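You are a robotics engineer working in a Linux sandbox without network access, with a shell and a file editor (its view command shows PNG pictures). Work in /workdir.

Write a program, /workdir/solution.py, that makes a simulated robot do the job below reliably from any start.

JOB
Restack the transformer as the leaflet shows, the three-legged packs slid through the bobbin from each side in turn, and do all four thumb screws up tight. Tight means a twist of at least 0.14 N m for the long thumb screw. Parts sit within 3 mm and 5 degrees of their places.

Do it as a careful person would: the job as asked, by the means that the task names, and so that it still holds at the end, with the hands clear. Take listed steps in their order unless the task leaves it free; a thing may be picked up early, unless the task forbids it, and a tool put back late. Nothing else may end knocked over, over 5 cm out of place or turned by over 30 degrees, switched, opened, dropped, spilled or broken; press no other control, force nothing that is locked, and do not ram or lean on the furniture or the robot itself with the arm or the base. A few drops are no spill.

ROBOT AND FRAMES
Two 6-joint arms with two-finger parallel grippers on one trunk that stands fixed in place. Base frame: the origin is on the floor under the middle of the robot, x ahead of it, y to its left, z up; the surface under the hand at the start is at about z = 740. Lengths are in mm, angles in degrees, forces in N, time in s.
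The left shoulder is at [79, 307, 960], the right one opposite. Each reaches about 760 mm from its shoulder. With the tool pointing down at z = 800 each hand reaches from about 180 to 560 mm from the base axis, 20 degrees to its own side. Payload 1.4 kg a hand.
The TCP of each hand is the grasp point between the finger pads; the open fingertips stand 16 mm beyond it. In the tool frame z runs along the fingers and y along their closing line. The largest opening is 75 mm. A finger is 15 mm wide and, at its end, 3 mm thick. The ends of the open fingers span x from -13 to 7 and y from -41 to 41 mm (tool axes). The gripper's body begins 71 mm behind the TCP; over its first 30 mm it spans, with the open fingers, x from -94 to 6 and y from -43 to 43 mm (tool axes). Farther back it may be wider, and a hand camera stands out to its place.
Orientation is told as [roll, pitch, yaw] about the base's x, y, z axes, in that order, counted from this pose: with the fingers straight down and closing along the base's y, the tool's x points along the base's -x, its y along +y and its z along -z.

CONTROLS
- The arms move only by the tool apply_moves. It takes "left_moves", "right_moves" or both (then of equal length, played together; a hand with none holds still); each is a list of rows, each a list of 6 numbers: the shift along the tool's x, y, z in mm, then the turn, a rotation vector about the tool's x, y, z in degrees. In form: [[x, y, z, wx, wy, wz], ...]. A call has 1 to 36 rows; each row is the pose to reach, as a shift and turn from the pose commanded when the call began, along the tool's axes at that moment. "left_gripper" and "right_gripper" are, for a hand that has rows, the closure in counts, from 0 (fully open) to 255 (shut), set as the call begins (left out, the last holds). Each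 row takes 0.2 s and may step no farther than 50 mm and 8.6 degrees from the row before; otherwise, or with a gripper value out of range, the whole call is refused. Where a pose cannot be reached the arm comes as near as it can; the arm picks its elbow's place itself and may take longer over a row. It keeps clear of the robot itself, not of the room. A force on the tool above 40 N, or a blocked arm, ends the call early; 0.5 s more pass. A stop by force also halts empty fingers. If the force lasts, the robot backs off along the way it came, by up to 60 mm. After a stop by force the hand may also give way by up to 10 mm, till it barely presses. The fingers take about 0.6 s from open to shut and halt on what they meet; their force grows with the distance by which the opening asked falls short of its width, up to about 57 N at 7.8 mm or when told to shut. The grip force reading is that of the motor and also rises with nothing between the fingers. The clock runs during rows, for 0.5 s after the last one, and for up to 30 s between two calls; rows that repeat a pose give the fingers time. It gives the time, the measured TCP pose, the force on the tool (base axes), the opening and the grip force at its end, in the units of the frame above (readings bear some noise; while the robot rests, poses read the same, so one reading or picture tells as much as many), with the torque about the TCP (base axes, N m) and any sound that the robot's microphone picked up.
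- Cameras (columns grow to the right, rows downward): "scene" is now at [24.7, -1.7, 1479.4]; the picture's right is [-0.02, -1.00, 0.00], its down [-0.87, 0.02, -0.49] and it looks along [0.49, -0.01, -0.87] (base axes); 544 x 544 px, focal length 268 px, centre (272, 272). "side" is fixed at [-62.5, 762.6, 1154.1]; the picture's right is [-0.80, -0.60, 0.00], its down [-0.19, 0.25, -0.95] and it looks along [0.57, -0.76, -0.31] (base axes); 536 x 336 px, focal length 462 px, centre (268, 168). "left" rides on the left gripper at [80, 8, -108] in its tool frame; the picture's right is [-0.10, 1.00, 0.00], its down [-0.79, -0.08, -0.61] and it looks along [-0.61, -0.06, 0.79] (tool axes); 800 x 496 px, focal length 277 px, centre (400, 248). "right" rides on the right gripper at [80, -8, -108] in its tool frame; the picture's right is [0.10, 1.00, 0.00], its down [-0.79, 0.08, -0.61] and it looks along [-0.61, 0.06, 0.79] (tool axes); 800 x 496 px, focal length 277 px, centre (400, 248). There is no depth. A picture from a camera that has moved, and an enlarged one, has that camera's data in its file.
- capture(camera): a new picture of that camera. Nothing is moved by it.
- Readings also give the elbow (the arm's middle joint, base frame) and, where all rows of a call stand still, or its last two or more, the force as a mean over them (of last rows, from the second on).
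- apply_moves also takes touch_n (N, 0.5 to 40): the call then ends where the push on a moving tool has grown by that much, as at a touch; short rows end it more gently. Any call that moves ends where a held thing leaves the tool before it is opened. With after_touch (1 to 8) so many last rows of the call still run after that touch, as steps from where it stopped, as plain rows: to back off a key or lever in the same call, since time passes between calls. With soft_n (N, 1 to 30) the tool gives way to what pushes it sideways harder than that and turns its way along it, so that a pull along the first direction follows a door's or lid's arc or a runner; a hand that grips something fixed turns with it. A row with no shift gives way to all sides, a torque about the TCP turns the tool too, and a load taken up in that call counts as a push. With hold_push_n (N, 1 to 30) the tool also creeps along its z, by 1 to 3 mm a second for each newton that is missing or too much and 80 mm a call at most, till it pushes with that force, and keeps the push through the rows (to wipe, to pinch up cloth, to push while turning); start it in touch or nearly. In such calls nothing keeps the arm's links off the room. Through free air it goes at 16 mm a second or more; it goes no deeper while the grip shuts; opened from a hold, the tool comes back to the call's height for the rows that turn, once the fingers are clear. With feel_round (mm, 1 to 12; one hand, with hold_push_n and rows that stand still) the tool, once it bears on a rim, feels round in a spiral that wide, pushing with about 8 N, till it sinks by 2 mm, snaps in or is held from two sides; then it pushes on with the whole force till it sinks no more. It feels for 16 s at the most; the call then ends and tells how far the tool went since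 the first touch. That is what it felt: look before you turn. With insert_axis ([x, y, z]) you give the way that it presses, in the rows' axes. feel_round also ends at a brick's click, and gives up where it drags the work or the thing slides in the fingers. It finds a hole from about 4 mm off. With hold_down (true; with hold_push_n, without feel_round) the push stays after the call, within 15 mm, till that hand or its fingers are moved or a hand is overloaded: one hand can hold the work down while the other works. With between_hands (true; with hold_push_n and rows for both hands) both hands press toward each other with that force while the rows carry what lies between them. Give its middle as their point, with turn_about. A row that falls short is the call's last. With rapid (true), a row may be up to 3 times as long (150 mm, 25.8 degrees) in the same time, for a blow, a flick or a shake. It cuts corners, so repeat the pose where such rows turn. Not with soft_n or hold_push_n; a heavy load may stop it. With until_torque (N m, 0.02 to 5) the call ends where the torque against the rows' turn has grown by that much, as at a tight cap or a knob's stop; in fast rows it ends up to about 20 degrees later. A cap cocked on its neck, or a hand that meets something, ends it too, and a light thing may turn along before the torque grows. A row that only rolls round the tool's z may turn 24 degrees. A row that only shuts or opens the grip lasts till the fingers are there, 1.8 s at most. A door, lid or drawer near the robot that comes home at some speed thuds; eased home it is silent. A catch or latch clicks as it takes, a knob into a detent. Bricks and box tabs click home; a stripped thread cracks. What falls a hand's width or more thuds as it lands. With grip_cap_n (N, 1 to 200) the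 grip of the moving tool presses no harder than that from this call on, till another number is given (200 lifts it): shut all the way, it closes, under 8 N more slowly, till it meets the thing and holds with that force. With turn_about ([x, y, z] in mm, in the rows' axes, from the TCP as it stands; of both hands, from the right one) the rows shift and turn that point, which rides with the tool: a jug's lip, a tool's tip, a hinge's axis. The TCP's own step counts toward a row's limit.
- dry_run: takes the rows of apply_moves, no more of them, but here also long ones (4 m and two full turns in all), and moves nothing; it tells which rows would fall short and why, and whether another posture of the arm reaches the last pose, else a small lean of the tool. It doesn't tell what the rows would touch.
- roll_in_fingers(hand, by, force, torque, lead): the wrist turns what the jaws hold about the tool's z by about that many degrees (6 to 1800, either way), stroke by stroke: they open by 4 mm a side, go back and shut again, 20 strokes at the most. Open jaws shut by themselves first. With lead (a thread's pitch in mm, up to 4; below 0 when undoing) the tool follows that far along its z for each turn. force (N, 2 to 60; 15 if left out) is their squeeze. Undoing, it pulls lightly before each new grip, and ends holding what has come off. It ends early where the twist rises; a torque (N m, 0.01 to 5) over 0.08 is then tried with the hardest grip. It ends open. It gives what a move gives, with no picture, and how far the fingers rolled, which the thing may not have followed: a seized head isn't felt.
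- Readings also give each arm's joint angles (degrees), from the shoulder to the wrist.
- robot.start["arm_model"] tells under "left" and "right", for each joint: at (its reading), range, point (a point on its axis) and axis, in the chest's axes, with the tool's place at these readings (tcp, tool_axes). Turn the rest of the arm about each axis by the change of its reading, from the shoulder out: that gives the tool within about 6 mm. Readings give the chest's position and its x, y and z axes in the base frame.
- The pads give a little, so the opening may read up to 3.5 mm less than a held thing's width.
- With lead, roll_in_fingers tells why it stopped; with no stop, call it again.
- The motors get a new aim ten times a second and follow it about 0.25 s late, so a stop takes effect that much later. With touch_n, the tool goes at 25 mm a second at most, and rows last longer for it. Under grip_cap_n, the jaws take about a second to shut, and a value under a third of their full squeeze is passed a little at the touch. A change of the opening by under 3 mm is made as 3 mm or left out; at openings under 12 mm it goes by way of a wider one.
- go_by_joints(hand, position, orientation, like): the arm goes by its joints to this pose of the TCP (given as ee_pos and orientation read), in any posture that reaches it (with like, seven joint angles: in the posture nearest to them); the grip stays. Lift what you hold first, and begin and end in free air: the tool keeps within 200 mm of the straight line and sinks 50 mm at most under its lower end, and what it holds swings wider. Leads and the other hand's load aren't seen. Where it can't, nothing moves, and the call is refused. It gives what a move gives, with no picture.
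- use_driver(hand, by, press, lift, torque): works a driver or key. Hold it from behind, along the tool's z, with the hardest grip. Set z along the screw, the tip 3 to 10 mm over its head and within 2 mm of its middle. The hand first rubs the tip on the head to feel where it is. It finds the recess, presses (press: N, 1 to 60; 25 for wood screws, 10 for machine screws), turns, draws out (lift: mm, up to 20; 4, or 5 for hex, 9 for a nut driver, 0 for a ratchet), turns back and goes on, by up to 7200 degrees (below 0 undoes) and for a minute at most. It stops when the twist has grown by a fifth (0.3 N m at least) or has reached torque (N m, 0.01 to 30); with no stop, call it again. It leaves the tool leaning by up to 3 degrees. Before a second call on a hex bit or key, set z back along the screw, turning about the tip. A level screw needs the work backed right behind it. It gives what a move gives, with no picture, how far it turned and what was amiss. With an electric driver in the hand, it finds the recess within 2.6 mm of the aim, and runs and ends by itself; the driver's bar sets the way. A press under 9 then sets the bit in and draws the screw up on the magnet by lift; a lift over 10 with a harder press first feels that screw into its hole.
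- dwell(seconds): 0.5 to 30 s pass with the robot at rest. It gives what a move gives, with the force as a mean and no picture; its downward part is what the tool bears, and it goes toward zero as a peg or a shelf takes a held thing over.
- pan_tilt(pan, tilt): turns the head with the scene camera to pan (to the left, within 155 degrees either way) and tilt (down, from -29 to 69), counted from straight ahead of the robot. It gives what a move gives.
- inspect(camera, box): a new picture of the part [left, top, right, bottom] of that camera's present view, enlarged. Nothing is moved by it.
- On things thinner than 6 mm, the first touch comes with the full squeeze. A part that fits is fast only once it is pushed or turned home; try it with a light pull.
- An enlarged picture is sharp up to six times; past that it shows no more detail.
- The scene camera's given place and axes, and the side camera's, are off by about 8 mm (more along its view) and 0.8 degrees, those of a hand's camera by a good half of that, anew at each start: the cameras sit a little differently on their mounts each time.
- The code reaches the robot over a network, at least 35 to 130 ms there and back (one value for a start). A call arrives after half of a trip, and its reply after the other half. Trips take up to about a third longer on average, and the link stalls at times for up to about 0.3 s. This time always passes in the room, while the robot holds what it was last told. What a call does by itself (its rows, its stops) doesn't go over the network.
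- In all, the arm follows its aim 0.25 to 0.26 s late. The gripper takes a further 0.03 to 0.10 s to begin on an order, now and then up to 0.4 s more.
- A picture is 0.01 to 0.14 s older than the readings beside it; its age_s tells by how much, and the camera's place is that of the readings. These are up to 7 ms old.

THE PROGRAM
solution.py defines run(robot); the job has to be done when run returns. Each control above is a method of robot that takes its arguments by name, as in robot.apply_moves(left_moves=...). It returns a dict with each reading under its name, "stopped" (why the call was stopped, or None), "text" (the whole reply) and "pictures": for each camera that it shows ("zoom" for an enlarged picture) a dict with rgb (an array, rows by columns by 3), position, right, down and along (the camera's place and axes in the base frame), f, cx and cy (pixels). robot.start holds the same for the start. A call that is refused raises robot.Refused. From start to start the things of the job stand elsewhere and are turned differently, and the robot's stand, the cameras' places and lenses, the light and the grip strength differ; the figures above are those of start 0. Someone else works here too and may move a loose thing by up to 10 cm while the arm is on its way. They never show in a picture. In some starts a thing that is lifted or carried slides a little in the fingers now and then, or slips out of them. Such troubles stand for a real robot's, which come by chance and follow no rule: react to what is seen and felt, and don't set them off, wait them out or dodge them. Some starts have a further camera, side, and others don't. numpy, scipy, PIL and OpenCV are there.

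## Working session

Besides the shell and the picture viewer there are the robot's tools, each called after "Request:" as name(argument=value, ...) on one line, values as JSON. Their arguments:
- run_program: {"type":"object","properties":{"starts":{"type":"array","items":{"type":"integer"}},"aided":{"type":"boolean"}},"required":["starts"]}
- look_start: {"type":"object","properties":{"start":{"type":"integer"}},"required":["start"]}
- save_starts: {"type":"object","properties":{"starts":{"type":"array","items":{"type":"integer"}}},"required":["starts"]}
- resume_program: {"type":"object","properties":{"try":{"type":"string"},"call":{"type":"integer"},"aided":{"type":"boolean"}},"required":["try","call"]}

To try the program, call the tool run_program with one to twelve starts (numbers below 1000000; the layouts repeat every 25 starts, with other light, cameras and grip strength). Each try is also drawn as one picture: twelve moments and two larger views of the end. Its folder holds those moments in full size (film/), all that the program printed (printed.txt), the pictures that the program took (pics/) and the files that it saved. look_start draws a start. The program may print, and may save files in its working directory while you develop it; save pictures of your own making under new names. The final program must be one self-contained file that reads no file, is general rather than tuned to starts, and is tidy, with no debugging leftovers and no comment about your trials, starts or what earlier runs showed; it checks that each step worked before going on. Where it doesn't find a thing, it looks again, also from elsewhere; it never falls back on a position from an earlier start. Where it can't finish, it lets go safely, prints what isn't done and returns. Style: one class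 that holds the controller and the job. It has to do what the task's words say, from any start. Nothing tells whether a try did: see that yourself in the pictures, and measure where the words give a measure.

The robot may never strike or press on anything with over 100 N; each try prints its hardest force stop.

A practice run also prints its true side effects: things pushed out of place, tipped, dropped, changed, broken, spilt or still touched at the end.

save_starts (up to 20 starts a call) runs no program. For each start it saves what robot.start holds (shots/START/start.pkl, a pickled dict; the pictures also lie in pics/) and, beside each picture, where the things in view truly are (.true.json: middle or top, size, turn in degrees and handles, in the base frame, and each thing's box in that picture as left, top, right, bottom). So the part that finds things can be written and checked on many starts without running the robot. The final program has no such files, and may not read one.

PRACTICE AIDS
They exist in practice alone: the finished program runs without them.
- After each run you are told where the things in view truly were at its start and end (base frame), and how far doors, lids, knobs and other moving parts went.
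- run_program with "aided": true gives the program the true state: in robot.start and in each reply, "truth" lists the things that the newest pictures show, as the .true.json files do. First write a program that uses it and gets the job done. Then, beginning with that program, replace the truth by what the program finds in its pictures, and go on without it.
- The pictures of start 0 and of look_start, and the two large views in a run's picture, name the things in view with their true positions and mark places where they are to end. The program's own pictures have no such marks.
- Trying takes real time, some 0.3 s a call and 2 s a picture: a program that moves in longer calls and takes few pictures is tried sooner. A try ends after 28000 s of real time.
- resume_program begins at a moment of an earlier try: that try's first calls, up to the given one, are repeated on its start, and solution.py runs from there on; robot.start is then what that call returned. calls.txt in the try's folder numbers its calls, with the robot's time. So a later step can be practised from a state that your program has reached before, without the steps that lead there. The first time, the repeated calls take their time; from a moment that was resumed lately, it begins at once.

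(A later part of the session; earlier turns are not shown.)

```bash
cd /workdir; cat src/kin.py src/vis.py
```

```text
from functools import lru_cache

import numpy as np
import cv2
from scipy.spatial import ConvexHull
from scipy.spatial.transform import Rotation as Rot

DOWN = np.diag([-1.0, 1.0, -1.0])
SIDE, OTHER = {"left": 1.0, "right": -1.0}, {"left": "right", "right": "left"}
TABLE_HEIGHT = 740.0
LIMITS = np.array([[-140, 140], [-88, 118], [14, 175], [-88, 88], [2, 178], [-118, 118]], float)


def turn(axis, degrees):
    """Rotation matrix about "x", "y", "z" or a vector."""
    v = np.eye(3)["xyz".index(axis)] if isinstance(axis, str) else unit(axis)
    return cv2.Rodrigues(v * np.radians(degrees))[0]


def unit(v):
    v = np.asarray(v, float)
    return v / np.linalg.norm(v)


def bearing(v):
    return np.degrees(np.arctan2(v[1], v[0]))


def pose(R=None, p=(0, 0, 0)):
    T = np.eye(4)
    if R is not None:
        T[:3, :3] = R
    T[:3, 3] = p
    return T


def inv(T):
    return pose(T[:3, :3].T, -T[:3, :3].T @ T[:3, 3])


def rotvec(R):
    return Rot.from_matrix(R[..., :3, :3]).as_rotvec(degrees=True)


def from_rotvec(w):
    return cv2.Rodrigues(np.radians(np.asarray(w, float)))[0]


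def joint_turns(axis, degrees):
    c, s = np.cos(np.radians(degrees)), np.sin(np.radians(degrees))
    i, j = (axis + 1) % 3, (axis + 2) % 3
    R = np.zeros(np.shape(degrees) + (3, 3))
    R[..., axis, axis], R[..., i, i], R[..., j, j], R[..., j, i], R[..., i, j] = 1, c, c, s, -s
    return R


def forward(hand, q, links=False):
    """Tool poses for joint angles (both arms counted as the right one is), or the joints' places."""
    q = np.moveaxis(np.asarray(q, float), -1, 0)
    R = joint_turns(2, q[0])
    shoulder = np.array([60.0, 300.0 * SIDE[hand], 960.0]) + R @ [20, 0, 0]
    elbow = shoulder + R @ joint_turns(1, q[1]) @ [0, 0, 264]
    forearm = elbow + R @ joint_turns(1, q[1] + q[2] - 90) @ [245, 0, 60]
    R = R @ joint_turns(1, q[1] + q[2] + q[3] - 180)
    wrist = forearm + R @ [0, 0, -74]
    if links:
        return np.array([shoulder, elbow, forearm, wrist])
    R = R @ joint_turns(0, 90 - q[4]) @ joint_turns(2, -q[5]) @ DOWN
    T = np.zeros(R.shape[:-2] + (4, 4))
    T[..., :3, :3], T[..., :3, 3], T[..., 3, 3] = R, wrist + R @ [44, 0, 166.3], 1
    return T


def inverse(hand, T):
    """Joint angles for tool poses; beyond reach the elbow angle falls under its limit."""
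    R = T[..., :3, :3]
    w = T[..., :3, 3] - R @ [44, 0, 166.3] - [60, 300 * SIDE[hand], 960]
    q0 = np.degrees(np.arctan2(w[..., 1], w[..., 0]))
    M = joint_turns(2, -q0) @ R @ DOWN
    side = np.arcsin(np.clip(M[..., 1, 2], -1, 1))
    pitch = np.arctan2(M[..., 0, 2], M[..., 2, 2])
    roll = np.arctan2(-M[..., 1, 0], M[..., 1, 1])
    r, z = np.hypot(w[..., 0], w[..., 1]) + 74 * np.sin(pitch) - 20, w[..., 2] + 74 * np.cos(pitch)
    fore = np.hypot(245, 60)
    c = (r * r + z * z - 264 ** 2 - fore ** 2) / (2 * 264 * fore)
    bend = np.arccos(np.clip(c, -1, 1))
    q1 = np.degrees(np.arctan2(r, z) - np.arctan2(fore * np.sin(bend), 264 + fore * np.cos(bend)))
    q2 = np.degrees(bend + np.arctan2(60, 245)) - 100 * np.maximum(c - 1, 0)
    return np.stack([q0, q1, q2, np.degrees(pitch) + 180 - q1 - q2, 90 + np.degrees(side), np.degrees(roll)], -1)


def reserve(q):
    """Degrees left to the nearest joint limit; a nearly straight elbow counts as near."""
    return np.minimum(np.minimum(q - LIMITS[:, 0], LIMITS[:, 1] - q).min(-1), (q[..., 2] - 24) / 2)


def strain(q):
    return 4 * np.exp(-reserve(q) / 8)


def read_pose(reply, hand):
    R = Rot.from_euler("xyz", reply[hand + "_orientation"], degrees=True).as_matrix() @ DOWN
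    return pose(R, reply[hand + "_ee_pos"])


def closure(hand, opening):
    return {hand + "_gripper": int(round(np.clip(255 * (1 - opening / 75), 0, 255)))}


def tool(yaw, pitch=0.0, roll=0.0, p=(0, 0, 0)):
    """A tool pose; a pitch under zero leans the wrist toward the hand camera's side."""
    return pose(turn("z", yaw) @ turn("y", pitch) @ turn("x", roll) @ DOWN, p)


def shifted(T, d):
    T = np.array(T)
    T[..., :3, 3] += d
    return T


def lifted(T, dz):
    return shifted(T, [0, 0, dz])


def between(A, B, share):
    return pose(from_rotvec(share * rotvec(B[:3, :3] @ A[:3, :3].T)) @ A[:3, :3], A[:3, 3] + share * (B[:3, 3] - A[:3, 3]))


ERROR_SPREAD = np.r_[12, 12, 3, 0.1, 0.1, 0.7, np.tile(np.r_[0.8, 1.2, 1.2, 2.5, 2.5, 2.5, 4, 4, 6, 0.6, 0.6, 0.6, 0.6, 0.6, 0.6, 0.6], 2)]
JOINT_PLAY = np.array([0.1, 0.05, 0.05, 0.1, 0.12, 0.25])
BACKLASH, LAG = 0.17, np.array([0.25, 0.27, 0.15, 0.44, 0.55, 0.53])
SLACK_LIMIT = np.array([0.5, 0.8, 1.4, 1.4, 1.2, 1.2])


# ---------------------------------------------------------------- shapes
FACES = 16


def move(T, points):
    return np.asarray(points, float) @ T[:3, :3].T + T[:3, 3]


def rect(x0, x1, y0, y1):
    return [(x0, y0), (x1, y0), (x1, y1), (x0, y1)]


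def circle(x, y, r, n=12):
    a = np.arange(n) * 2 * np.pi / n
    return np.c_[x + r * np.cos(a), y + r * np.sin(a)]


def solid(points, grow=-0.2):
    """Convex body round the points, as its corners and a fixed number of planes."""
    planes = np.unique(np.round(ConvexHull(points).equations, 5), axis=0)
    planes[:, 3] -= grow
    return np.asarray(points, float), np.resize(planes, (FACES, 4))


def block(outline, z0, z1, grow=-0.2):
    return solid([(x, y, z) for x, y in outline for z in (z0, z1)], grow)


def moved_solids(T, solids):
    return [(move(T, corners), planes @ inv(T)) for corners, planes in solids]


def line(a, b, n1, n2, weight=1.0, gap=2.0):
    """Samples along an edge: point, direction, the two faces' normals, weight (under zero if it shows only as an outline)."""
    a, b = np.array(a, float), np.array(b, float)
    n = max(int(np.linalg.norm(b - a) / gap), 1)
    points = a + (b - a) * ((np.arange(n) + 0.5) / n)[:, None]
    return np.c_[points, np.tile(np.r_[unit(b - a), n1, n2, weight], (n, 1))]


def prism(outline, z0, z1, top=1.0, bottom=0.5, upright=0.5, gap=2.0):
    """Edge samples of an upright prism; a clockwise outline makes a hole."""
    P = np.array(outline, float)
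    normals = [np.r_[unit([b[1] - a[1], a[0] - b[0]]), 0] for a, b in zip(P, np.roll(P, -1, 0))]
    rows = []
    for i, (a, b) in enumerate(zip(P, np.roll(P, -1, 0))):
        rows += [line([*a, z1], [*b, z1], normals[i], (0, 0, 1), top, gap),
                 line([*a, z0], [*b, z0], normals[i], (0, 0, -1), bottom, gap),
                 line([*a, z0], [*a, z1], normals[i], normals[i - 1], upright, gap)]
    rows = np.vstack(rows)
    return rows[rows[:, 12] != 0]


def ring(x, y, z, r, up=1.0, weight=1.0, n=12):
    """Edge samples of a bore's mouth in a level face."""
    P = circle(0, 0, 1, n)
    face = np.tile([0, 0, up], (n, 1))
    return np.c_[P * r + [x, y], np.full(n, z), -P[:, 1], P[:, 0], np.zeros(n), face, face, np.full(n, weight)]


def moved_edges(T, E):
    R = T[:3, :3].T
    return np.c_[move(T, E[:, :3]), E[:, 3:6] @ R, E[:, 6:9] @ R, E[:, 9:12] @ R, E[:, 12]]


def rim(z, r, slants, weight, n):
    """Edge samples round the z axis, between two faces that slant by these degrees from facing outward to facing up."""
    E = ring(0, 0, z, r, 1, weight, n)
    for k, a in zip((6, 9), np.radians(slants)):
        E[:, k:k + 3] = np.c_[E[:, :2] / r * np.cos(a), np.full(n, np.sin(a))]
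    return E


def shape(edges, solids, rounds=(), **traits):
    """A model: edges and upright cones (base, both radii, height, weight) to be seen, solids and points that take up room."""
    points = np.vstack([corners for corners, _ in solids] + [E[:, :3] for E in edges])
    points = points[np.unique(np.round(points / 2.5), axis=0, return_index=True)[1]]
    return {"edges": np.vstack(edges), "solids": list(solids), "rounds": list(rounds), "points": points, **traits}


def bulk(items):
    """Models at their poses, merged for clearance tests."""
    solids = [s for model, T in items for s in moved_solids(T, model["solids"])]
    return {"points": np.vstack([move(T, model["points"]) for model, T in items]), "planes": np.array([s[1] for s in solids]),
            "low": np.array([s[0].min(0) for s in solids]), "high": np.array([s[0].max(0) for s in solids])}


def gap(points, body, far):
    """A lower bound of the distance from the points to the body's solids, far at the most."""
    near = ((points[:, None] > body["low"] - far) & (points[:, None] < body["high"] + far)).all(2)
    if not near.any():
        return far
    points, planes = points[near.any(1)], body["planes"][near.any(0)].reshape(-1, 4)
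    return min(far, float((points @ planes[:, :3].T + planes[:, 3]).reshape(len(points), -1, FACES).max(2).min()))


def clearance(body, T, world, far=15.0):
    points = move(inv(T), world["points"])
    points = points[((points > body["low"].min(0) - far) & (points < body["high"].max(0) + far)).all(1)]
    return min(gap(points, body, far), gap(move(T, body["points"]), world, far))


def in_line(solids, eye, centre, radius):
    """The solids that may stand between the eye and a ball."""
    kept = []
    for item in solids:
        middle = item[0].mean(0)
        share = np.clip((middle - eye) @ (centre - eye) / ((centre - eye) @ (centre - eye)), 0, 1)
        if np.linalg.norm(eye + share * (centre - eye) - middle) < np.linalg.norm(item[0] - middle, axis=1).max() + radius * share:
            kept.append(item)
    return kept


def hidden(points, eye, solids):
    """Which points lie behind one of the solids, seen from the eye."""
    if not len(solids) or not len(points):
        return np.zeros(len(points), bool)
    planes = np.concatenate([s[1] for s in solids])
    a = (points @ planes[:, :3].T + planes[:, 3]).reshape(len(points), -1, FACES)
    b = (planes[:, :3] @ eye + planes[:, 3]).reshape(1, -1, FACES) - a
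    t = -a / np.where(np.abs(b) < 1e-9, 1e-9, b)
    enter = np.where(b < 0, t, 0).max(2)
    leave = np.where(b >= 0, t, 1).min(2)
    return (enter < leave).any(1)


def seen_edges(model, T, view):
    """The model's edge samples that the view should show, in the model's frame."""
    eye = move(inv(T), view["T"][:3, 3])
    E = [model["edges"]]
    for base, r0, r1, height, weight in model["rounds"]:
        sight = eye - base
        tangent = (r0 + (r1 - r0) * sight[2] / height) / max(np.hypot(sight[0], sight[1]), 1)
        for sign in (1, -1) if abs(tangent) < 0.95 else ():
            out = turn("z", bearing(sight) + sign * np.degrees(np.arccos(tangent)))[:, 0]
            E.append(line(base + r0 * out, base + r1 * out + [0, 0, height], unit(sight), out, weight, min(1.2, height / 6)))
    E = np.vstack(E)
    ray = eye - E[:, :3]
    ray /= np.linalg.norm(ray, axis=1)[:, None]
    facing = np.c_[(ray * E[:, 6:9]).sum(1), (ray * E[:, 9:12]).sum(1)]
    E = E[(facing.max(1) > 0.08) & ((E[:, 12] > 0) | (facing.min(1) < 0))]
    E[:, 12] = np.abs(E[:, 12])
    uv, depth = project(view, move(T, E[:, :3]))
    h, w = view["rgb"].shape[:2]
    E = E[(depth > 20) & (uv[:, 0] > 3) & (uv[:, 0] < w - 4) & (uv[:, 1] > 3) & (uv[:, 1] < h - 4)]
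    E = E[~hidden(E[:, :3], eye, model["solids"])]
    return E[~hidden(move(T, E[:, :3]), view["T"][:3, 3], view["cover"])]


# ---------------------------------------------------------------- pictures
def camera_pose(picture):
    U, _, V = np.linalg.svd(np.array([picture["right"], picture["down"], picture["along"]], float).T)
    return pose(U @ V, picture["position"])


def make_view(picture, T, cover=()):
    """A picture with its camera's pose and the solids that stand in its way."""
    rgb = np.ascontiguousarray(picture["rgb"][:, :, :3])
    return {"rgb": rgb, "f": picture["f"], "c": np.array([picture["cx"], picture["cy"]]) - 0.5, "T": T, "cover": list(cover),
            "cast": np.median(tints(rgb[::8, ::8]).reshape(-1, 3), axis=0), "cache": {}}


def tints(rgb):
    """Redness, blueness and brightness, as logarithms."""
    L = np.log(rgb.astype(np.float32) + 2)
    return np.stack([L[..., 0] - L[..., 1], L[..., 2] - L[..., 1], L[..., 1]], -1)


def crop(view, centre, radius, cover=()):
    """The part of the view round a ball, with more solids that may stand in its way."""
    uv, depth = project(view, centre)
    half, size = radius * view["f"] / max(depth, 40), view["rgb"].shape[1::-1]
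    low = np.clip(uv - half, 0, np.subtract(size, 16)).astype(int)
    high = np.clip(uv + half, low + 16, size).astype(int)
    part = dict(view, rgb=view["rgb"][low[1]:high[1], low[0]:high[0]], c=view["c"] - low, cache={})
    part["cover"] = in_line(view["cover"] + list(cover), view["T"][:3, 3], centre, radius)
    return part


def project(view, points):
    P = move(inv(view["T"]), points)
    return view["c"] + view["f"] * P[..., :2] / np.maximum(P[..., 2:], 1e-3), P[..., 2]


def ray_of(view, uv):
    uv = np.asarray(uv, float)
    return np.concatenate([(uv - view["c"]) / view["f"], np.ones_like(uv[..., :1])], -1) @ view["T"][:3, :3].T


def on_level(view, uv, z):
    ray, eye = ray_of(view, uv), view["T"][:3, 3]
    return eye + ray * (z - eye[2]) / ray[..., 2:]


def slopes(image, blur):
    """Colour gradients, relative to the brightness round about."""
    image = cv2.GaussianBlur(image.astype(np.float32), (0, 0), blur)
    level = cv2.GaussianBlur(image.mean(2), (0, 0), 4 * blur)[:, :, None] + 25
    return [cv2.Sobel(image, cv2.CV_32F, dx, 1 - dx) * (blur / 8) / level for dx in (1, 0)]


def sample(image, uv):
    uv = uv.astype(np.float32)
    return cv2.remap(image, uv[..., 0], uv[..., 1], cv2.INTER_LINEAR, borderMode=cv2.BORDER_REPLICATE)


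def strength(g):
    return g / (g + 0.04)


def edge_geometry(view, T, E):
    P = move(T, E[:, :3])
    uv, depth = project(view, P)
    along = project(view, P + 0.1 * E[:, 3:6] @ T[:3, :3].T)[0] - uv
    along /= np.linalg.norm(along, axis=1)[:, None] + 1e-9
    return P, uv, np.c_[-along[:, 1], along[:, 0]], depth


def edge_offsets(view, uv, normal, reach):
    """For each sample, how far along its normal the picture's edge lies (px), and how strong it is."""
    if "slopes" not in view["cache"]:
        view["cache"]["slopes"] = slopes(view["rgb"], 1.0)
    gx, gy = view["cache"]["slopes"]
    steps = np.arange(-int(reach) - 2, int(reach) + 3)
    at = uv[:, None] + steps[None, :, None] * normal[:, None]
    along = (normal[:, ::-1] * [1, -1])[:, None]
    across = sum(sample(gx, at + k * along) * normal[:, 0, None, None] + sample(gy, at + k * along) * normal[:, 1, None, None]
                 for k in (-1.5, 0, 1.5)) / 3
    g = np.linalg.norm(across, axis=2)
    peak = (g[:, 1:-1] >= g[:, :-2]) & (g[:, 1:-1] > g[:, 2:])
    merit = peak * strength(g[:, 1:-1]) * np.exp(-0.5 * (steps[1:-1] / (0.7 * reach + 0.5)) ** 2)
    k, i = merit.argmax(1) + 1, np.arange(len(uv))
    a, b, c = g[i, k - 1], g[i, k], g[i, k + 1]
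    offset = steps[k] + np.clip(0.5 * (a - c) / np.minimum(a - 2 * b + c, -1e-6), -0.5, 0.5)
    return offset, np.where(peak.any(1), np.clip((b - 0.006) / (b + 0.02), 0, 1), 0)


def twist(T, T0):
    """Shift (mm) and turn (degrees) from T0 to T, in the outer axes."""
    return np.r_[T[:3, 3] - T0[:3, 3], rotvec(T[:3, :3] @ T0[:3, :3].T)]


def twisted(T, d):
    return pose(from_rotvec(d[3:]) @ T[:3, :3], T[:3, 3] + d[:3])


def refine(model, T, views, spread, prior=None, reaches=(1.6, 1.0, 0.6, 0.4, 0.3)):
    """Fits the model's pose to the pictures' edges; spread is the prior's 6 deviations or its information matrix.
    The faces may all seem a little farther out or in, so that a small part's size says less about its distance."""
    prior = T if prior is None else prior
    spread = np.asarray(spread, float)
    known = np.diag(np.r_[np.zeros(6), model.get("swell", 1e-3) ** -2])
    known[:6, :6] = spread if spread.ndim == 2 else np.diag(1 / spread ** 2)
    info, match, count = known, 0.0, 0
    for step, reach in enumerate(reaches):
        if step in (0, 2):
            visible = [seen_edges(model, T, view) for view in views]
        rows = []
        for view, E in zip(views, visible):
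            if not len(E):
                continue
            P, uv, normal, depth = edge_geometry(view, T, E)
            scale = view["f"] / depth
            span = max(reach * np.median(scale), 1.5)
            offset, firm = edge_offsets(view, uv, normal, span)
            lateral = np.c_[normal, -((uv - view["c"]) * normal).sum(1) / view["f"]] @ view["T"][:3, :3].T
            swell = np.clip((lateral @ T[:3, :3] * (E[:, 6:9] + E[:, 9:12])).sum(1), -1, 1)
            J = np.c_[lateral, np.radians(np.cross(P - T[:3, 3], lateral)), swell]
            rows.append(np.c_[J, offset / scale, firm, E[:, 12], np.maximum(0.4 * reach, 0.6 / scale)])
        if not rows:
            break
        rows = np.vstack(rows)
        J, (miss, firm, weight, soft), d = rows[:, :7], rows[:, 7:].T, np.zeros(7)
        for _ in range(4):
            near = 1 / (1 + ((miss - J @ d) / soft) ** 2) ** 2
            w = near * firm * weight / (2.5 * soft) ** 2
            info = known + J.T @ (J * w[:, None])
            d = np.linalg.solve(info, J.T @ (w * miss) - known[:, :6] @ twist(T, prior))
        T = twisted(T, d[:6])
        match, count = float((np.sqrt(near) * firm * weight).sum() / weight.sum()), len(rows)
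    return {"T": T, "match": match, "count": count, "info": info[:6, :6]}


def evidence(fit):
    """How many more of a fit's samples lie on edges than would by chance."""
    return (fit["match"] - 0.25) * fit["count"]


def trusted(fit):
    """Whether a fit of the work is more than chance; the more samples it has, the smaller a share of them need match."""
    return fit["match"] > 0.25 + 0.17 * min(1.0, np.sqrt(200 / max(fit["count"], 1)))


def polish(model, fit, views, spread, prior):
    """Tries the fit's neighbours too, since a highlight or a shadow beside an edge can hold it."""
    axes = views[0]["T"][:3, :3].T * [[1.3], [1.3], [3.0]]
    for shift in np.vstack([axes, -axes]):
        fit = max(fit, refine(model, shifted(fit["T"], shift), views, spread, prior, (1.0, 0.6, 0.4, 0.3)), key=evidence)
    return fit


def coarse_maps(view, scale):
    """The picture shrunk, as edge strengths in eight directions."""
    key = ("coarse", scale)
    if key not in view["cache"]:
        small = cv2.resize(view["rgb"], None, fx=scale, fy=scale, interpolation=cv2.INTER_AREA)
        gx, gy = slopes(small, 0.7)
        maps = []
        for a in np.arange(8) * np.pi / 8:
            across = np.linalg.norm(gx * np.float32(np.cos(a)) + gy * np.float32(np.sin(a)), axis=2)
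            along = np.linalg.norm(gy * np.float32(np.cos(a)) - gx * np.float32(np.sin(a)), axis=2)
            maps.append(cv2.GaussianBlur(strength(np.maximum(across - 0.8 * along, 0)), (0, 0), 0.7))
        view["cache"][key] = maps
    return view["cache"][key]


def shifted_sum(maps, which, uv, weight, radius):
    """Weighted sum of map values at the points, for every shift within the radius."""
    h, w = maps[0].shape
    total = np.zeros((2 * radius + 1, 2 * radius + 1), np.float32)
    for k, (u, v), gain in zip(which, np.round(uv).astype(int).tolist(), weight.tolist()):
        u0, u1, v0, v1 = max(u - radius, 0), min(u + radius + 1, w), max(v - radius, 0), min(v + radius + 1, h)
        if u1 > u0 and v1 > v0:
            total[v0 - v + radius:v1 - v + radius, u0 - u + radius:u1 - u + radius] += gain * maps[k][v0:v1, u0:u1]
    return total


def outline_mask(view, solids, scale=1.0):
    h, w = view["rgb"].shape[:2]
    mask = np.zeros((int(round(h * scale)), int(round(w * scale))), np.uint8)
    for corners, _ in solids:
        uv, depth = project(view, corners)
        if depth.min() > 5:
            cv2.fillConvexPoly(mask, cv2.convexHull(np.round(((uv + 0.5) * scale - 0.5) * 8).astype(np.int32)), 1, shift=3)
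    return mask


def scale_for(view, point, grain):
    """The shrinking that leaves about grain mm a pixel at the point, and the pixels a mm that remain."""
    per_mm = view["f"] / max(project(view, point)[1], 40)
    scale = float(min(1.0, 2 ** (np.round(2 * np.log2(1 / (grain * per_mm))) / 2)))
    return scale, per_mm * scale


def colour_map(view, colour, scale):
    """How much each pixel looks like the colour, from 0 to 1, compared with the wood."""
    if (colour, scale) not in view["cache"]:
        small = cv2.GaussianBlur(cv2.resize(view["rgb"], None, fx=scale, fy=scale, interpolation=cv2.INTER_AREA), (0, 0), 0.8)
        red, blue, light = np.moveaxis(tints(small) - view["cast"], -1, 0)
        plain = np.clip((0.17 - red + blue) / 0.1, 0, 1)
        grey, dark = (blue - red - 0.08) / 0.16, (-light - 0.45) / 0.45
        maps = {"blue": (blue - red - 0.5) / 0.25, "brass": (-blue - 0.12) / 0.15 * np.clip((0.28 - red) / 0.1, 0, 1),
                "coil": (red - blue - 0.35) / 0.2, "steel": np.maximum(grey, dark * plain) * (blue - red < 0.75)}
        view["cache"][colour, scale] = np.clip(maps[colour], 0, 1).astype(np.float32)
    return view["cache"][colour, scale]


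def colour_score(model, T, view, scale, radius):
    """How well the model's colour fills its outline and ends there, for every shift within the radius."""
    corners, free = move(T, model["painted"]), 1 - outline_mask(view, view["cover"], scale)
    inside = outline_mask(view, [(c, None) for c in corners], scale)
    border = cv2.dilate(inside, np.ones((9, 9), np.uint8)) - cv2.dilate(inside, np.ones((3, 3), np.uint8))
    score = 0
    for mask, gain in ((inside * free, 1.0), (border * free, -0.6)):
        uv = np.argwhere(mask)[:, ::-1]
        uv = uv[::len(uv) // 60 + 1]
        score = score + shifted_sum([colour_map(view, model["colour"], scale)], [0] * len(uv), uv, np.full(len(uv), gain / (len(uv) + 3)), radius)
    return score


def search(model, guesses, view, radius, level=False, grain=0.6, keep=3):
    """Slides each guessed pose over the picture, by up to radius mm; gives the best poses."""
    scale, per_mm = scale_for(view, guesses[0][:3, 3], grain)
    maps, r = coarse_maps(view, scale), int(radius * per_mm) + 1
    grid = np.arange(-r, r + 1) / r
    cost = 0.04 * (grid[:, None] ** 2 + grid[None, :] ** 2)
    found = []
    for T in guesses:
        E = seen_edges(model, T, view)
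        if len(E) < 12:
            continue
        E = E[::len(E) // 200 + 1]
        _, uv, normal, _ = edge_geometry(view, T, E)
        which = np.round(np.arctan2(normal[:, 1], normal[:, 0]) * 8 / np.pi).astype(int) % 8
        score = shifted_sum(maps, which, (uv + 0.5) * scale - 0.5, E[:, 12] / (E[:, 12].sum() + 10), r) - cost
        if level and "colour" in model:
            score = score + 0.3 * colour_score(model, T, view, scale, r)
        for _ in range(2):
            v, u = np.unravel_index(score.argmax(), score.shape)
            centre, depth = project(view, T[:3, 3])
            at = centre + np.array([u - r, v - r]) / scale
            p = on_level(view, at, T[2, 3]) if level else view["T"][:3, 3] + ray_of(view, at) * depth
            found.append((float(score[v, u]), pose(T[:3, :3], p)))
            score[max(v - 3, 0):v + 4, max(u - 3, 0):u + 4] = -1
    return [T for _, T in sorted(found, key=lambda item: -item[0])[:keep]]


def blobs(view, colour, size, point, known=()):
    """Pixels where patches of the colour, about size mm across, are densest, the densest first."""
    scale, per_mm = scale_for(view, point, 1.5)
    image = colour_map(view, colour, scale) * (1 - outline_mask(view, view["cover"] + list(known), scale))
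    sigma = 0.3 * size * per_mm
    image = cv2.GaussianBlur(image, (0, 0), sigma) - 0.7 * cv2.GaussianBlur(image, (0, 0), 2.5 * sigma)
    peaks = np.argwhere((image >= cv2.dilate(image, np.ones((int(2 * sigma) | 1,) * 2, np.uint8))) & (image > 0.08))
    peaks = peaks[np.argsort(-image[tuple(peaks.T)])]
    return (peaks[:, ::-1] + 0.5) / scale - 0.5
```

```bash
cd /workdir; cat src/parts.py
```

```text
# ---------------------------------------------------------------- the parts (mm; the work's origin is the top middle of the brass frame)
TABLE_Z, BOARD_Z, PLATE_Z, TABLE_EDGE_X, LEAFLET_X = -34.0, -22.0, -10.0, -205.0, 198.0
BOARD, PLATE, RACK = (-165, 144.5, -390, 390), (-49.8, 49.8, -69.8, 69.8), (95.3, 121.3, -304.3, -135.6)
HOLE_X, HOLE_Y, LAYER, STACK_Z, RAIL_HEIGHT = 27.5, 22.0, 8.0, 32.0, 7.0
HEAD_WIDTH, HEAD_HEIGHT, OPEN_ON_HEAD, THREAD = 18, 12, 32, 0.7
SEATED_Z, DROPPED_Z, RELEASE_Z = 54.2, 58.8, 76.0
AIMED_TWIST = 0.2  # N m beyond the joints' friction; 0.14 is asked for
LEVEL, HALF_TURNS = np.eye(3), [pose(turn(axis, angle)) for axis, angle in (("z", 0), ("z", 180), ("x", 180), ("y", 180))]


def foot_shape():
    edges = [prism(rect(-32.95, 32.95, -27.42, 27.42), PLATE_Z, 0), prism(rect(-22.1, 22.1, -16.8, 16.8)[::-1], PLATE_Z, 0, upright=0),
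             prism(rect(-49.6, 49.6, -69.6, 69.6), -19.4, -10.8, -1, -0.3, 0, 3)]
    edges += [ring(sx * HOLE_X, sy * HOLE_Y, 0, 2.25) for sx in (1, -1) for sy in (1, -1)]
    walls = [rect(-33, -22.1, -27.45, 27.45), rect(22.1, 33, -27.45, 27.45), rect(-33, 33, 16.8, 27.45), rect(-33, 33, -27.45, -16.8)]
    plate = solid([(x, y, z) for grow, z in ((-2, PLATE_Z), (0, PLATE_Z - 2), (0, BOARD_Z + 3)) for x, y in rect(-49.6 - grow, 49.6 + grow, -69.6 - grow, 69.6 + grow)])
    return shape(edges, [block(w, PLATE_Z, 0) for w in walls] + [plate])


def stack_shape():
    """The foot with the squared stack on it."""
    outline = rect(-32.92, 32.92, -27.42, 27.42)
    return shape([FOOT["edges"], prism(outline, 0, STACK_Z - 0.15, 1, 0, 0.7)], [block(outline, PLATE_Z, STACK_Z), FOOT["solids"][-1]])


def board_shape():
    edges = [prism(rect(*BOARD), TABLE_Z, BOARD_Z, 1, 0.2, 0, 5), prism(rect(*RACK), BOARD_Z, 18.5, 1, 0.6, 1, 3)]
    return shape(edges, [block(rect(*BOARD), TABLE_Z, BOARD_Z), block(rect(*RACK), BOARD_Z, 18.5)])


def room_shape():
    """The table and the leaflet behind the board."""
    leaflet = [(LEAFLET_X + dx + 0.48 * h, y, TABLE_Z + h) for dx in (0, 150) for y in (-300, 300) for h in (0, 290)]
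    return shape([np.zeros((0, 13))], [block(rect(-260, 600, -1000, 1000), TABLE_Z - 60, TABLE_Z), solid(leaflet)])


def part(name, count, edges, solids, painted, rounds=(), **traits):
    """A loose part. Its grips are (site, closing axis, width, depths of the fingertips under the site, cost)."""
    defaults = {"rests": [LEVEL], "twins": HALF_TURNS, "period": 180, "weight_at": (0, 0, 0), "long_axis": None, "force": 200, "rails": None, "pivot": 8.0}
    return shape(edges, solids, rounds, name=name, count=count, painted=np.array([s[0] for s in painted]), **{**defaults, **traits})


def rails_shape(*outlines):
    """The wooden strips on which a pack is laid out, in the pack's frame."""
    return shape([prism(r, -11, -5, gap=4) for r in outlines], [block(r, -11, -5) for r in outlines])


def e_shape():
    W, H, a, b, back, t = 32.92, 21.92, 22.15, 10.85, 11.13, 3.83
    outline = [(-W, -H), (-a, -H), (-a, back), (-b, back), (-b, 1.1 - H), (1.1 - b, -H), (b - 1.1, -H), (b, 1.1 - H), (b, back),
               (a, back), (a, -H), (W, -H), (W, H), (-W, H)]
    solids = [block(r, -t, t) for r in (rect(-W, W, back, H), rect(-W, -a, -H, H), rect(a, W, -H, H), rect(-b, b, -H, H))]
    return part("three-legged pack", 4, [prism(outline, -t, t), ring(HOLE_X, 16.5, t, 2.75), ring(-HOLE_X, 16.5, t, 2.75)], solids, solids,
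                marks=[(x, y, 0) for x in (-27, 27) for y in (-20, 16)], colour="steel", size=50, twins=HALF_TURNS[::3], period=360, grips=[((0, 2, 0), (1, 0, 0), 66, (1.7,), 0)],
                rails=rails_shape(rect(-25, 25, 13, 20), rect(-25, 25, -11, -4)))


def i_shape():
    outline, t = rect(-32.9, 32.9, -5.23, 5.23), 3.83
    solids = [block(outline, -t, t)]
    return part("straight pack", 4, [prism(outline, -t, t), ring(HOLE_X, 0, t, 2.74), ring(-HOLE_X, 0, t, 2.74)], solids, solids,
                marks=[(x, 0, 0) for x in (-27, 27)], colour="steel", size=30, rests=[LEVEL, turn("x", 90), turn("x", -90)], long_axis=0, grips=[((0, 0, 0), (1, 0, 0), 66, (1.7,), 0)],
                rails=rails_shape(rect(-17, 17, -4, 4)), pivot=0.6)


def bobbin_shape():
    W, H, L, t, a, b, w, h = 21.5, 26.95, 16.05, 1.2, 11.87, 17.28, 21.0, 26.5
    tape = prism([(w - 4, -h), (w, 4 - h), (w, h - 4), (w - 4, h), (4 - w, h), (-w, h - 4), (-w, 4 - h), (4 - w, -h)], -5.1, 5.1, 1, 1, 0)
    tape[:, 9:12] = tape[:, 6:9]
    edges = [prism(rect(-W, W, -H, H), L - t, L, 0.7, 0.7, 0), prism(rect(-W, W, -H, H), -L, t - L, 0.7, 0.7, 0),
             prism(rect(-a, a, -b, b)[::-1], -L, L, 1, 1, 0), tape]
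    solids = [block(r, z0, z1) for z0, z1, X, Y in ((L - t, L, W, H), (-L, t - L, W, H), (-L, L, w - 2, h - 2))
              for r in (rect(-X, -a, -Y, Y), rect(a, X, -Y, Y), rect(-X, X, b, Y), rect(-X, X, -Y, -b))]
    upright = pose(turn("x", 90))
    grips = [((0, 0, 0), (0, 1, 0), 32, (-8,), 0), ((0, 0, 0), (1, 0, 0), 43, (-8,), 0.3), ((0, 0, 0), (0, 0, 1), 54, (-4,), 1)]
    return part("bobbin", 1, [moved_edges(upright, np.vstack(edges))], moved_solids(upright, solids), [block(rect(-w, w, -L, L), -h, h)],
                marks=[(x, y, z) for x in (-18, 18) for y in (-13, 13) for z in (-20, 20)], colour="coil", size=45, rests=[LEVEL, turn("x", 90), turn("y", 90)], grips=grips, force=20)


def bracket_shape():
    plate, fin = rect(-33, 33, -5, 10), rect(-21, 21, 8, 10)
    edges = [prism(plate, 0, 2, 1, 0.7, 0), prism(fin, 2, 14, 1, 0, 1), ring(HOLE_X, 0, 2, 2.75), ring(-HOLE_X, 0, 2, 2.75),
             ring(HOLE_X, 0, 0, 2.75, -1), ring(-HOLE_X, 0, 0, 2.75, -1)]
    solids = [block(plate, 0, 2), block(fin, 0, 14)]
    grips = [((x, 9, 8), (0, 1, 0), 2, (3, 1), abs(x) / 30) for x in (0, 10, -10)] + [((0, 2.5, 1), (1, 0, 0), 66, (3.5, 1), 1)]
    return part("bracket", 2, edges, solids, solids, marks=[(x, 0, 0) for x in (-27, 27)], colour="brass", size=30, rests=[LEVEL, turn("x", -90), turn("x", 135)],
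                twins=HALF_TURNS[:1], period=360, weight_at=(0, 4.5, 3.3), long_axis=0, grips=grips, swell=0.08)


def screw_shape():
    head, collar, shank = block(circle(0, 0, 8.4), -5.8, 5.8), block(circle(0, 0, 3.9, 8), -20, -6), block(circle(0, 0, 1.9, 6), -57, -20)
    edges = [rim(6 * s, 8.3, (90 * s, 45 * s), -1, 28) for s in (1, -1)] + [rim(5.35 * s, 8.9, (45 * s, 0), -1, 28) for s in (1, -1)]
    edges += [rim(6, 8.3, (90, 90), 0.3, 16), rim(-19.9, 4, (-90, 0), 0.6, 10), line((0, 0, -60), (0, 0, -20), (0, 0, 0), (0, 0, 0))]
    grips = [((0, 0, 0), None, 18, (4.5, 2.5), 0), ((0, 0, -14.5), None, 8, (3, 1.5), 2.5), ((0, 0, -29), None, 4, (2,), 4), ((0, 0, -45), None, 4, (2,), 5)]
    return part("thumb screw", 4, edges, [head, collar, shank], [head],
                [((0, 0, -5.3), 8.9, 8.9, 10.6, 1.0), ((0, 0, -20), 4.05, 4.05, 14, 1.0), ((0, 0, -57), 1.95, 1.95, 37, 0.8), ((0, 0, -60), 0.45, 1.85, 2.8, 1.0)],
                marks=[(0, 0, -60), (0, 0, -42)], colour="steel", size=18, rests=[turn("y", 90)], twins=HALF_TURNS[:1], period=360, weight_at=(0, 0, -12), long_axis=2, grips=grips, swell=0.15)


@lru_cache(maxsize=None)
def hand_shape(opening):
    """Fingers, gripper body, wrist and hand camera, in the tool's frame."""
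    sections = ((16, -4.5, 0, 3), (-12, -31, 0.6, 7.8), (-36, -58, 2, 18), (-47, -94, 2.5, 23), (-62, -94, 3, 24))
    solids, edges = [], []
    for s in (1, -1):
        corners = [[(x, s * (opening / 2 + y), z) for x in (x0, 6.5) for y in (inner, outer)] for z, x0, inner, outer in sections]
        solids += [solid(a + b, 0) for a, b in zip(corners, corners[1:])]
        edges += [line(a, b, (0, 0, 0), (0, 0, 0), gap=4) for a, b in zip(corners[0], corners[1])]
    camera = [np.array([80, y, -108]) + a * np.array([-0.61, 0, 0.79]) + d * np.array([-0.79, 0, -0.61])
              for y in (-26, 26) for a in (5, -26) for d in (-24, 24)]
    solids += [block(rect(-97, 8, -45, 45), -104, -62, 0), block(rect(-82, -6, -38, 38), -200, -100, 0), solid(camera, 0),
               block(rect(-10, 75, -24, 24), -160, -128, 0)]
    return shape(edges, solids)


@lru_cache(maxsize=None)
def hand_bulk(opening):
    return bulk([(hand_shape(opening), ORIGIN)])


def finger_outline(opening):
    """The outline of the fingers as their own camera sees it."""
    runs = (([(6, 3.04, 14), (6, 7.6, -11.95), (6, 23.58, -50.6)], 1.0, 1.5), ([(6, 0.8, 15.5), (6, 2.2, 15.5)], 2.0, 0.45),
            ([(-5.75, 0, 15), (-23.24, 0.34, -5), (-42.14, 1.76, -25)], 1.0, 2.2))
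    edges = []
    for s in (1, -1):
        for points, weight, step in runs:
            points = [(x, s * (opening / 2 + y), z) for x, y, z in points]
            edges += [line(a, b, (1, 0, 0), (1, 0, 0), weight, step) for a, b in zip(points, points[1:])]
    return shape(edges, [])


def joined(items):
    """One model made of several at their upright poses."""
    return shape([moved_edges(T, model["edges"]) for model, T in items], [s for model, T in items for s in moved_solids(T, model["solids"])],
                 [(move(T, base), *rest) for model, T in items for base, *rest in model["rounds"]])


ORIGIN = np.eye(4)
PAD, FINGERTIP = np.array([0, 0, 12.5]), np.array([(6.2, 0, 15.7), (-4.2, 0, 15.7)])
FINGER_MARKS = np.array([(0, y, 14) for y in (-25, 25)] + [(0, 0, -30)], float)
SURE, LIKELY = 0.68, 0.45
FOOT, FIXTURE, ROOM = foot_shape(), board_shape(), room_shape()
STACK = stack_shape()
RACK_SHAPE = shape([prism(rect(*RACK), BOARD_Z, 18.5, gap=8)], FIXTURE["solids"][1:])
MAST = shape([np.zeros((0, 13))], [block(circle(0, 0, 75, 8), 0, 1600)])
LINK = shape([np.zeros((0, 13))], [block(circle(0, 0, 42, 8), -38, 38)])
BOBBIN, E_PACK, I_PACK, BRACKET, SCREW = KINDS = bobbin_shape(), e_shape(), i_shape(), bracket_shape(), screw_shape()


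def floor_height(points, board):
    """The height of the table, the board (which lies at that pose) or the foot's plate under the points."""
    height = np.full(np.shape(points)[:-1], TABLE_Z)
    for (x0, x1, y0, y1), z, P in ((BOARD, BOARD_Z, move(inv(board), points)), (PLATE, PLATE_Z, points)):
        height[(P[..., 0] > x0) & (P[..., 0] < x1) & (P[..., 1] > y0) & (P[..., 1] < y1)] = z
    return height


def height_over_floor(kind, T, board):
    points = move(T, kind["points"])
    return float((points[:, 2] - floor_height(points, board)).min())


def laid_down(kind, R, place, board):
    """The pose in which the part, turned by R, comes to rest with its origin over the place."""
    tilts = np.array([R])
    if kind["long_axis"] is not None:
        across = unit(np.cross([0, 0, 1], R[:, kind["long_axis"]]))
        tilts = Rot.from_rotvec(np.arange(-30, 31, 2.0)[:, None] * across, degrees=True).as_matrix() @ R
    points = kind["points"] @ tilts.transpose(0, 2, 1) + [place[0], place[1], 0]
    z = (floor_height(points, board) - points[..., 2]).max(1)
    best = np.argmin(z + tilts[:, 2] @ kind["weight_at"])
    return pose(tilts[best], (place[0], place[1], z[best]))


def twins_of(kind):
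    """The turns after which a part looks and serves the same."""
    return [pose(turn("z", yaw)) for yaw in range(0, 360, 15)] if kind is SCREW else kind["twins"]


def right_way_up(kind, T):
    return max((T @ twin for twin in kind["twins"]), key=lambda twin: round(twin[2, 2], 3))


def fit_part(kind, guesses, view, radius, spread, level=True, keep=3):
    """The best fit of a part near the guesses, with a score that also counts its colour."""
    def scored(fit):
        colour = colour_score(kind, fit["T"], view, scale_for(view, fit["T"][:3, 3], 0.6)[0], 0)
        return dict(fit, score=(fit["match"] + 0.3 * float(np.sum(colour))) * fit["count"] / (fit["count"] + 10))

    fits = [scored(refine(kind, T, [view], spread)) for T in search(kind, guesses, view, radius, level, keep=keep)]
    best = max(fits, key=lambda fit: fit["score"], default={"score": 0.0, "match": 0.0, "count": 0})
    return scored(polish(kind, best, [view], spread, best["T"])) if best["score"] > 0.3 else best


def find_parts(kind, view, known, count, board):
    """Fits of up to so many parts of a kind that the known solids don't explain, the best first."""
    middle = on_level(view, np.array(view["rgb"].shape[1::-1]) / 2, BOARD_Z)
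    seeds = blobs(view, kind["colour"], kind["size"], middle, [s for s in known if s is not FOOT["solids"][-1]])
    x, y, _ = move(inv(board), on_level(view, seeds, TABLE_Z)).T
    fits = []
    for uv in seeds[(x > TABLE_EDGE_X) & (x < LEAFLET_X + 60) & (np.abs(y) < 510) & (ray_of(view, seeds)[:, 2] < -0.2)][:2 * count + 3]:
        place, best = on_level(view, uv, BOARD_Z + 8), {"score": 0.0}
        part_view = crop(view, place, 100, known)
        for rest in kind["rests"]:
            if best["score"] < SURE:
                rise = RAIL_HEIGHT if kind["rails"] and rest is LEVEL else 0.0
                place = on_level(view, uv, laid_down(kind, rest, place, board)[2, 3] + rise)
                guesses = [lifted(laid_down(kind, turn("z", yaw) @ rest, place, board), rise) for yaw in np.arange(0, kind["period"], 7.5)]
                fit = fit_part(kind, guesses, part_view, 0.4 * kind["size"] + 5, (8, 8, 5, 6, 6, 8))
                best = max(best, fit, key=lambda item: item["score"])
        fits.append(best)
        if sum(fit["score"] > SURE for fit in fits) > count:
            break
    found = []
    for fit in sorted(fits, key=lambda item: -item["score"]):
        if fit["score"] > LIKELY + 0.04 and fit["count"] > 35 and TABLE_EDGE_X < (inv(board) @ fit["T"])[0, 3] < LEAFLET_X - 12 and all(np.linalg.norm(fit["T"][:3, 3] - other["T"][:3, 3]) > 0.6 * kind["size"] for other in found):
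            found.append(fit)
    return found[:count]


def way_out(T):
    """The steepest way up in the plane of the fingers, for tool poses."""
    y = T[..., :3, 1]
    up = [0, 0, 1] - y * y[..., 2:]
    return up / np.linalg.norm(up, axis=-1, keepdims=True)


def pivoted(grip, most):
    """The grip as it would be if the part had swung between the pads, by up to so many degrees."""
    return [pose(None, PAD) @ pose(turn("y", angle)) @ pose(None, -PAD) @ grip for angle in range(-most, most + 1, 6)]


def face_grips(T):
    """Ways to take a screw by the two faces of its head, the fingers beside its collar: the tool's poses and their costs."""
    collar = move(T, [(x, y, z) for x, y in circle(0, 0, 3.8) for z in (-10, -13, -16)])
    for skew in (0, 9, -9, 18, -18):
        closing = turn("z", skew) @ unit(T[:3, 2] * [1, 1, 0.5])
        down = unit(closing * closing[2] - [0, 0, 1])
        for y in (closing, -closing):
            for pitch in range(-60, 10, 3):
                R = np.array([np.cross(y, down), y, down]).T @ turn("y", pitch)
                for k, site in enumerate(((11.2, 0, 11), (11.2, 0, 15), (9.6, 0, 19.2), (1, 0, 20.6))):
                    P = pose(R, T[:3, 3] - R @ site)
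                    if gap(move(inv(P), collar), hand_bulk(20), 1) > -0.8:
                        yield P, 4 + abs(skew) / 7 + 0.4 * k


def grip_options(kind, T, cornered):
    """Ways to take the part that lies at T: the tool's poses, and for each the part's width and a cost."""
    poses, widths, costs = [], [], []
    for site, axis, width, depths, price in kind["grips"]:
        if axis is None:
            lines = [(turn(T[:3, 2], roll) @ unit(np.cross([0, 0, 1], T[:3, 2])), abs(roll) / 20) for roll in (0, 14, -14, 28, -28)]
        else:
            lines = [(T[:3, :3] @ axis, 0.0)]
        for closing, extra in lines:
            if abs(closing[2]) > 0.6:
                continue
            down = unit(closing * closing[2] - [0, 0, 1])
            for y in (closing, -closing):
                for pitch in range(-50, 31, 8):
                    R = np.array([np.cross(y, down), y, down]).T @ turn("y", pitch)
                    lowest = ((FINGERTIP - PAD) @ R.T @ down).max()
                    for k, depth in enumerate(depths):
                        poses.append(pose(R, move(T, site) - R @ PAD + (depth - lowest) * down))
                        widths.append(width)
                        costs.append(price + extra + 0.7 * k + ((pitch + 10) / 45) ** 2)
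    for P, price in face_grips(T) if cornered else ():
        poses.append(P)
        widths.append(HEAD_HEIGHT)
        costs.append(price)
    return np.array(poses).reshape(-1, 4, 4), np.array(widths), np.array(costs)


def step_of(kind, goal, entry, outward=(0, 0, 0)):
    """A part's move: to the entry beside its place, then straight to the goal; the camera is best on the outward side."""
    poses = np.array([goal @ twin for twin in twins_of(kind)])
    return {"kind": kind, "poses": poses, "costs": np.zeros(len(poses)), "entry": np.array(entry, float), "outward": np.array(outward, float),
            "watched": kind is SCREW}


def leaflet_steps():
    """The bobbin; four layers, each a straight pack and a three-legged one from the other side; the two brackets; the four screws."""
    steps = [step_of(BOBBIN, pose(None, (0, 0, 17)), (0, 0, 12.5))]
    for layer, side in enumerate((1, -1, 1, -1)):
        z, turned = LAYER * (layer + 0.5), turn("z", 90 + 90 * side)
        steps += [step_of(I_PACK, pose(None, (0, HOLE_Y * side, z)), (0, 5 * side, 5), (0, side, 0)),
                  step_of(E_PACK, pose(turned, (0, -5.5 * side, z)), (0, -35.3 * side, 1.2), (0, -side, 0))]
    for side in (1, -1):
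        steps.append(step_of(BRACKET, pose(turn("z", 90 - 90 * side), (0, (HOLE_Y - 0.3) * side, STACK_Z)), (0, 4 * side, 5), (0, side, 0)))
    for x, y in ((1, -1), (-1, 1), (1, 1), (-1, -1)):
        steps.append(step_of(SCREW, pose(None, (x * HOLE_X, y * HOLE_Y, RELEASE_Z)), (0, 0, 21)))
    return steps
```

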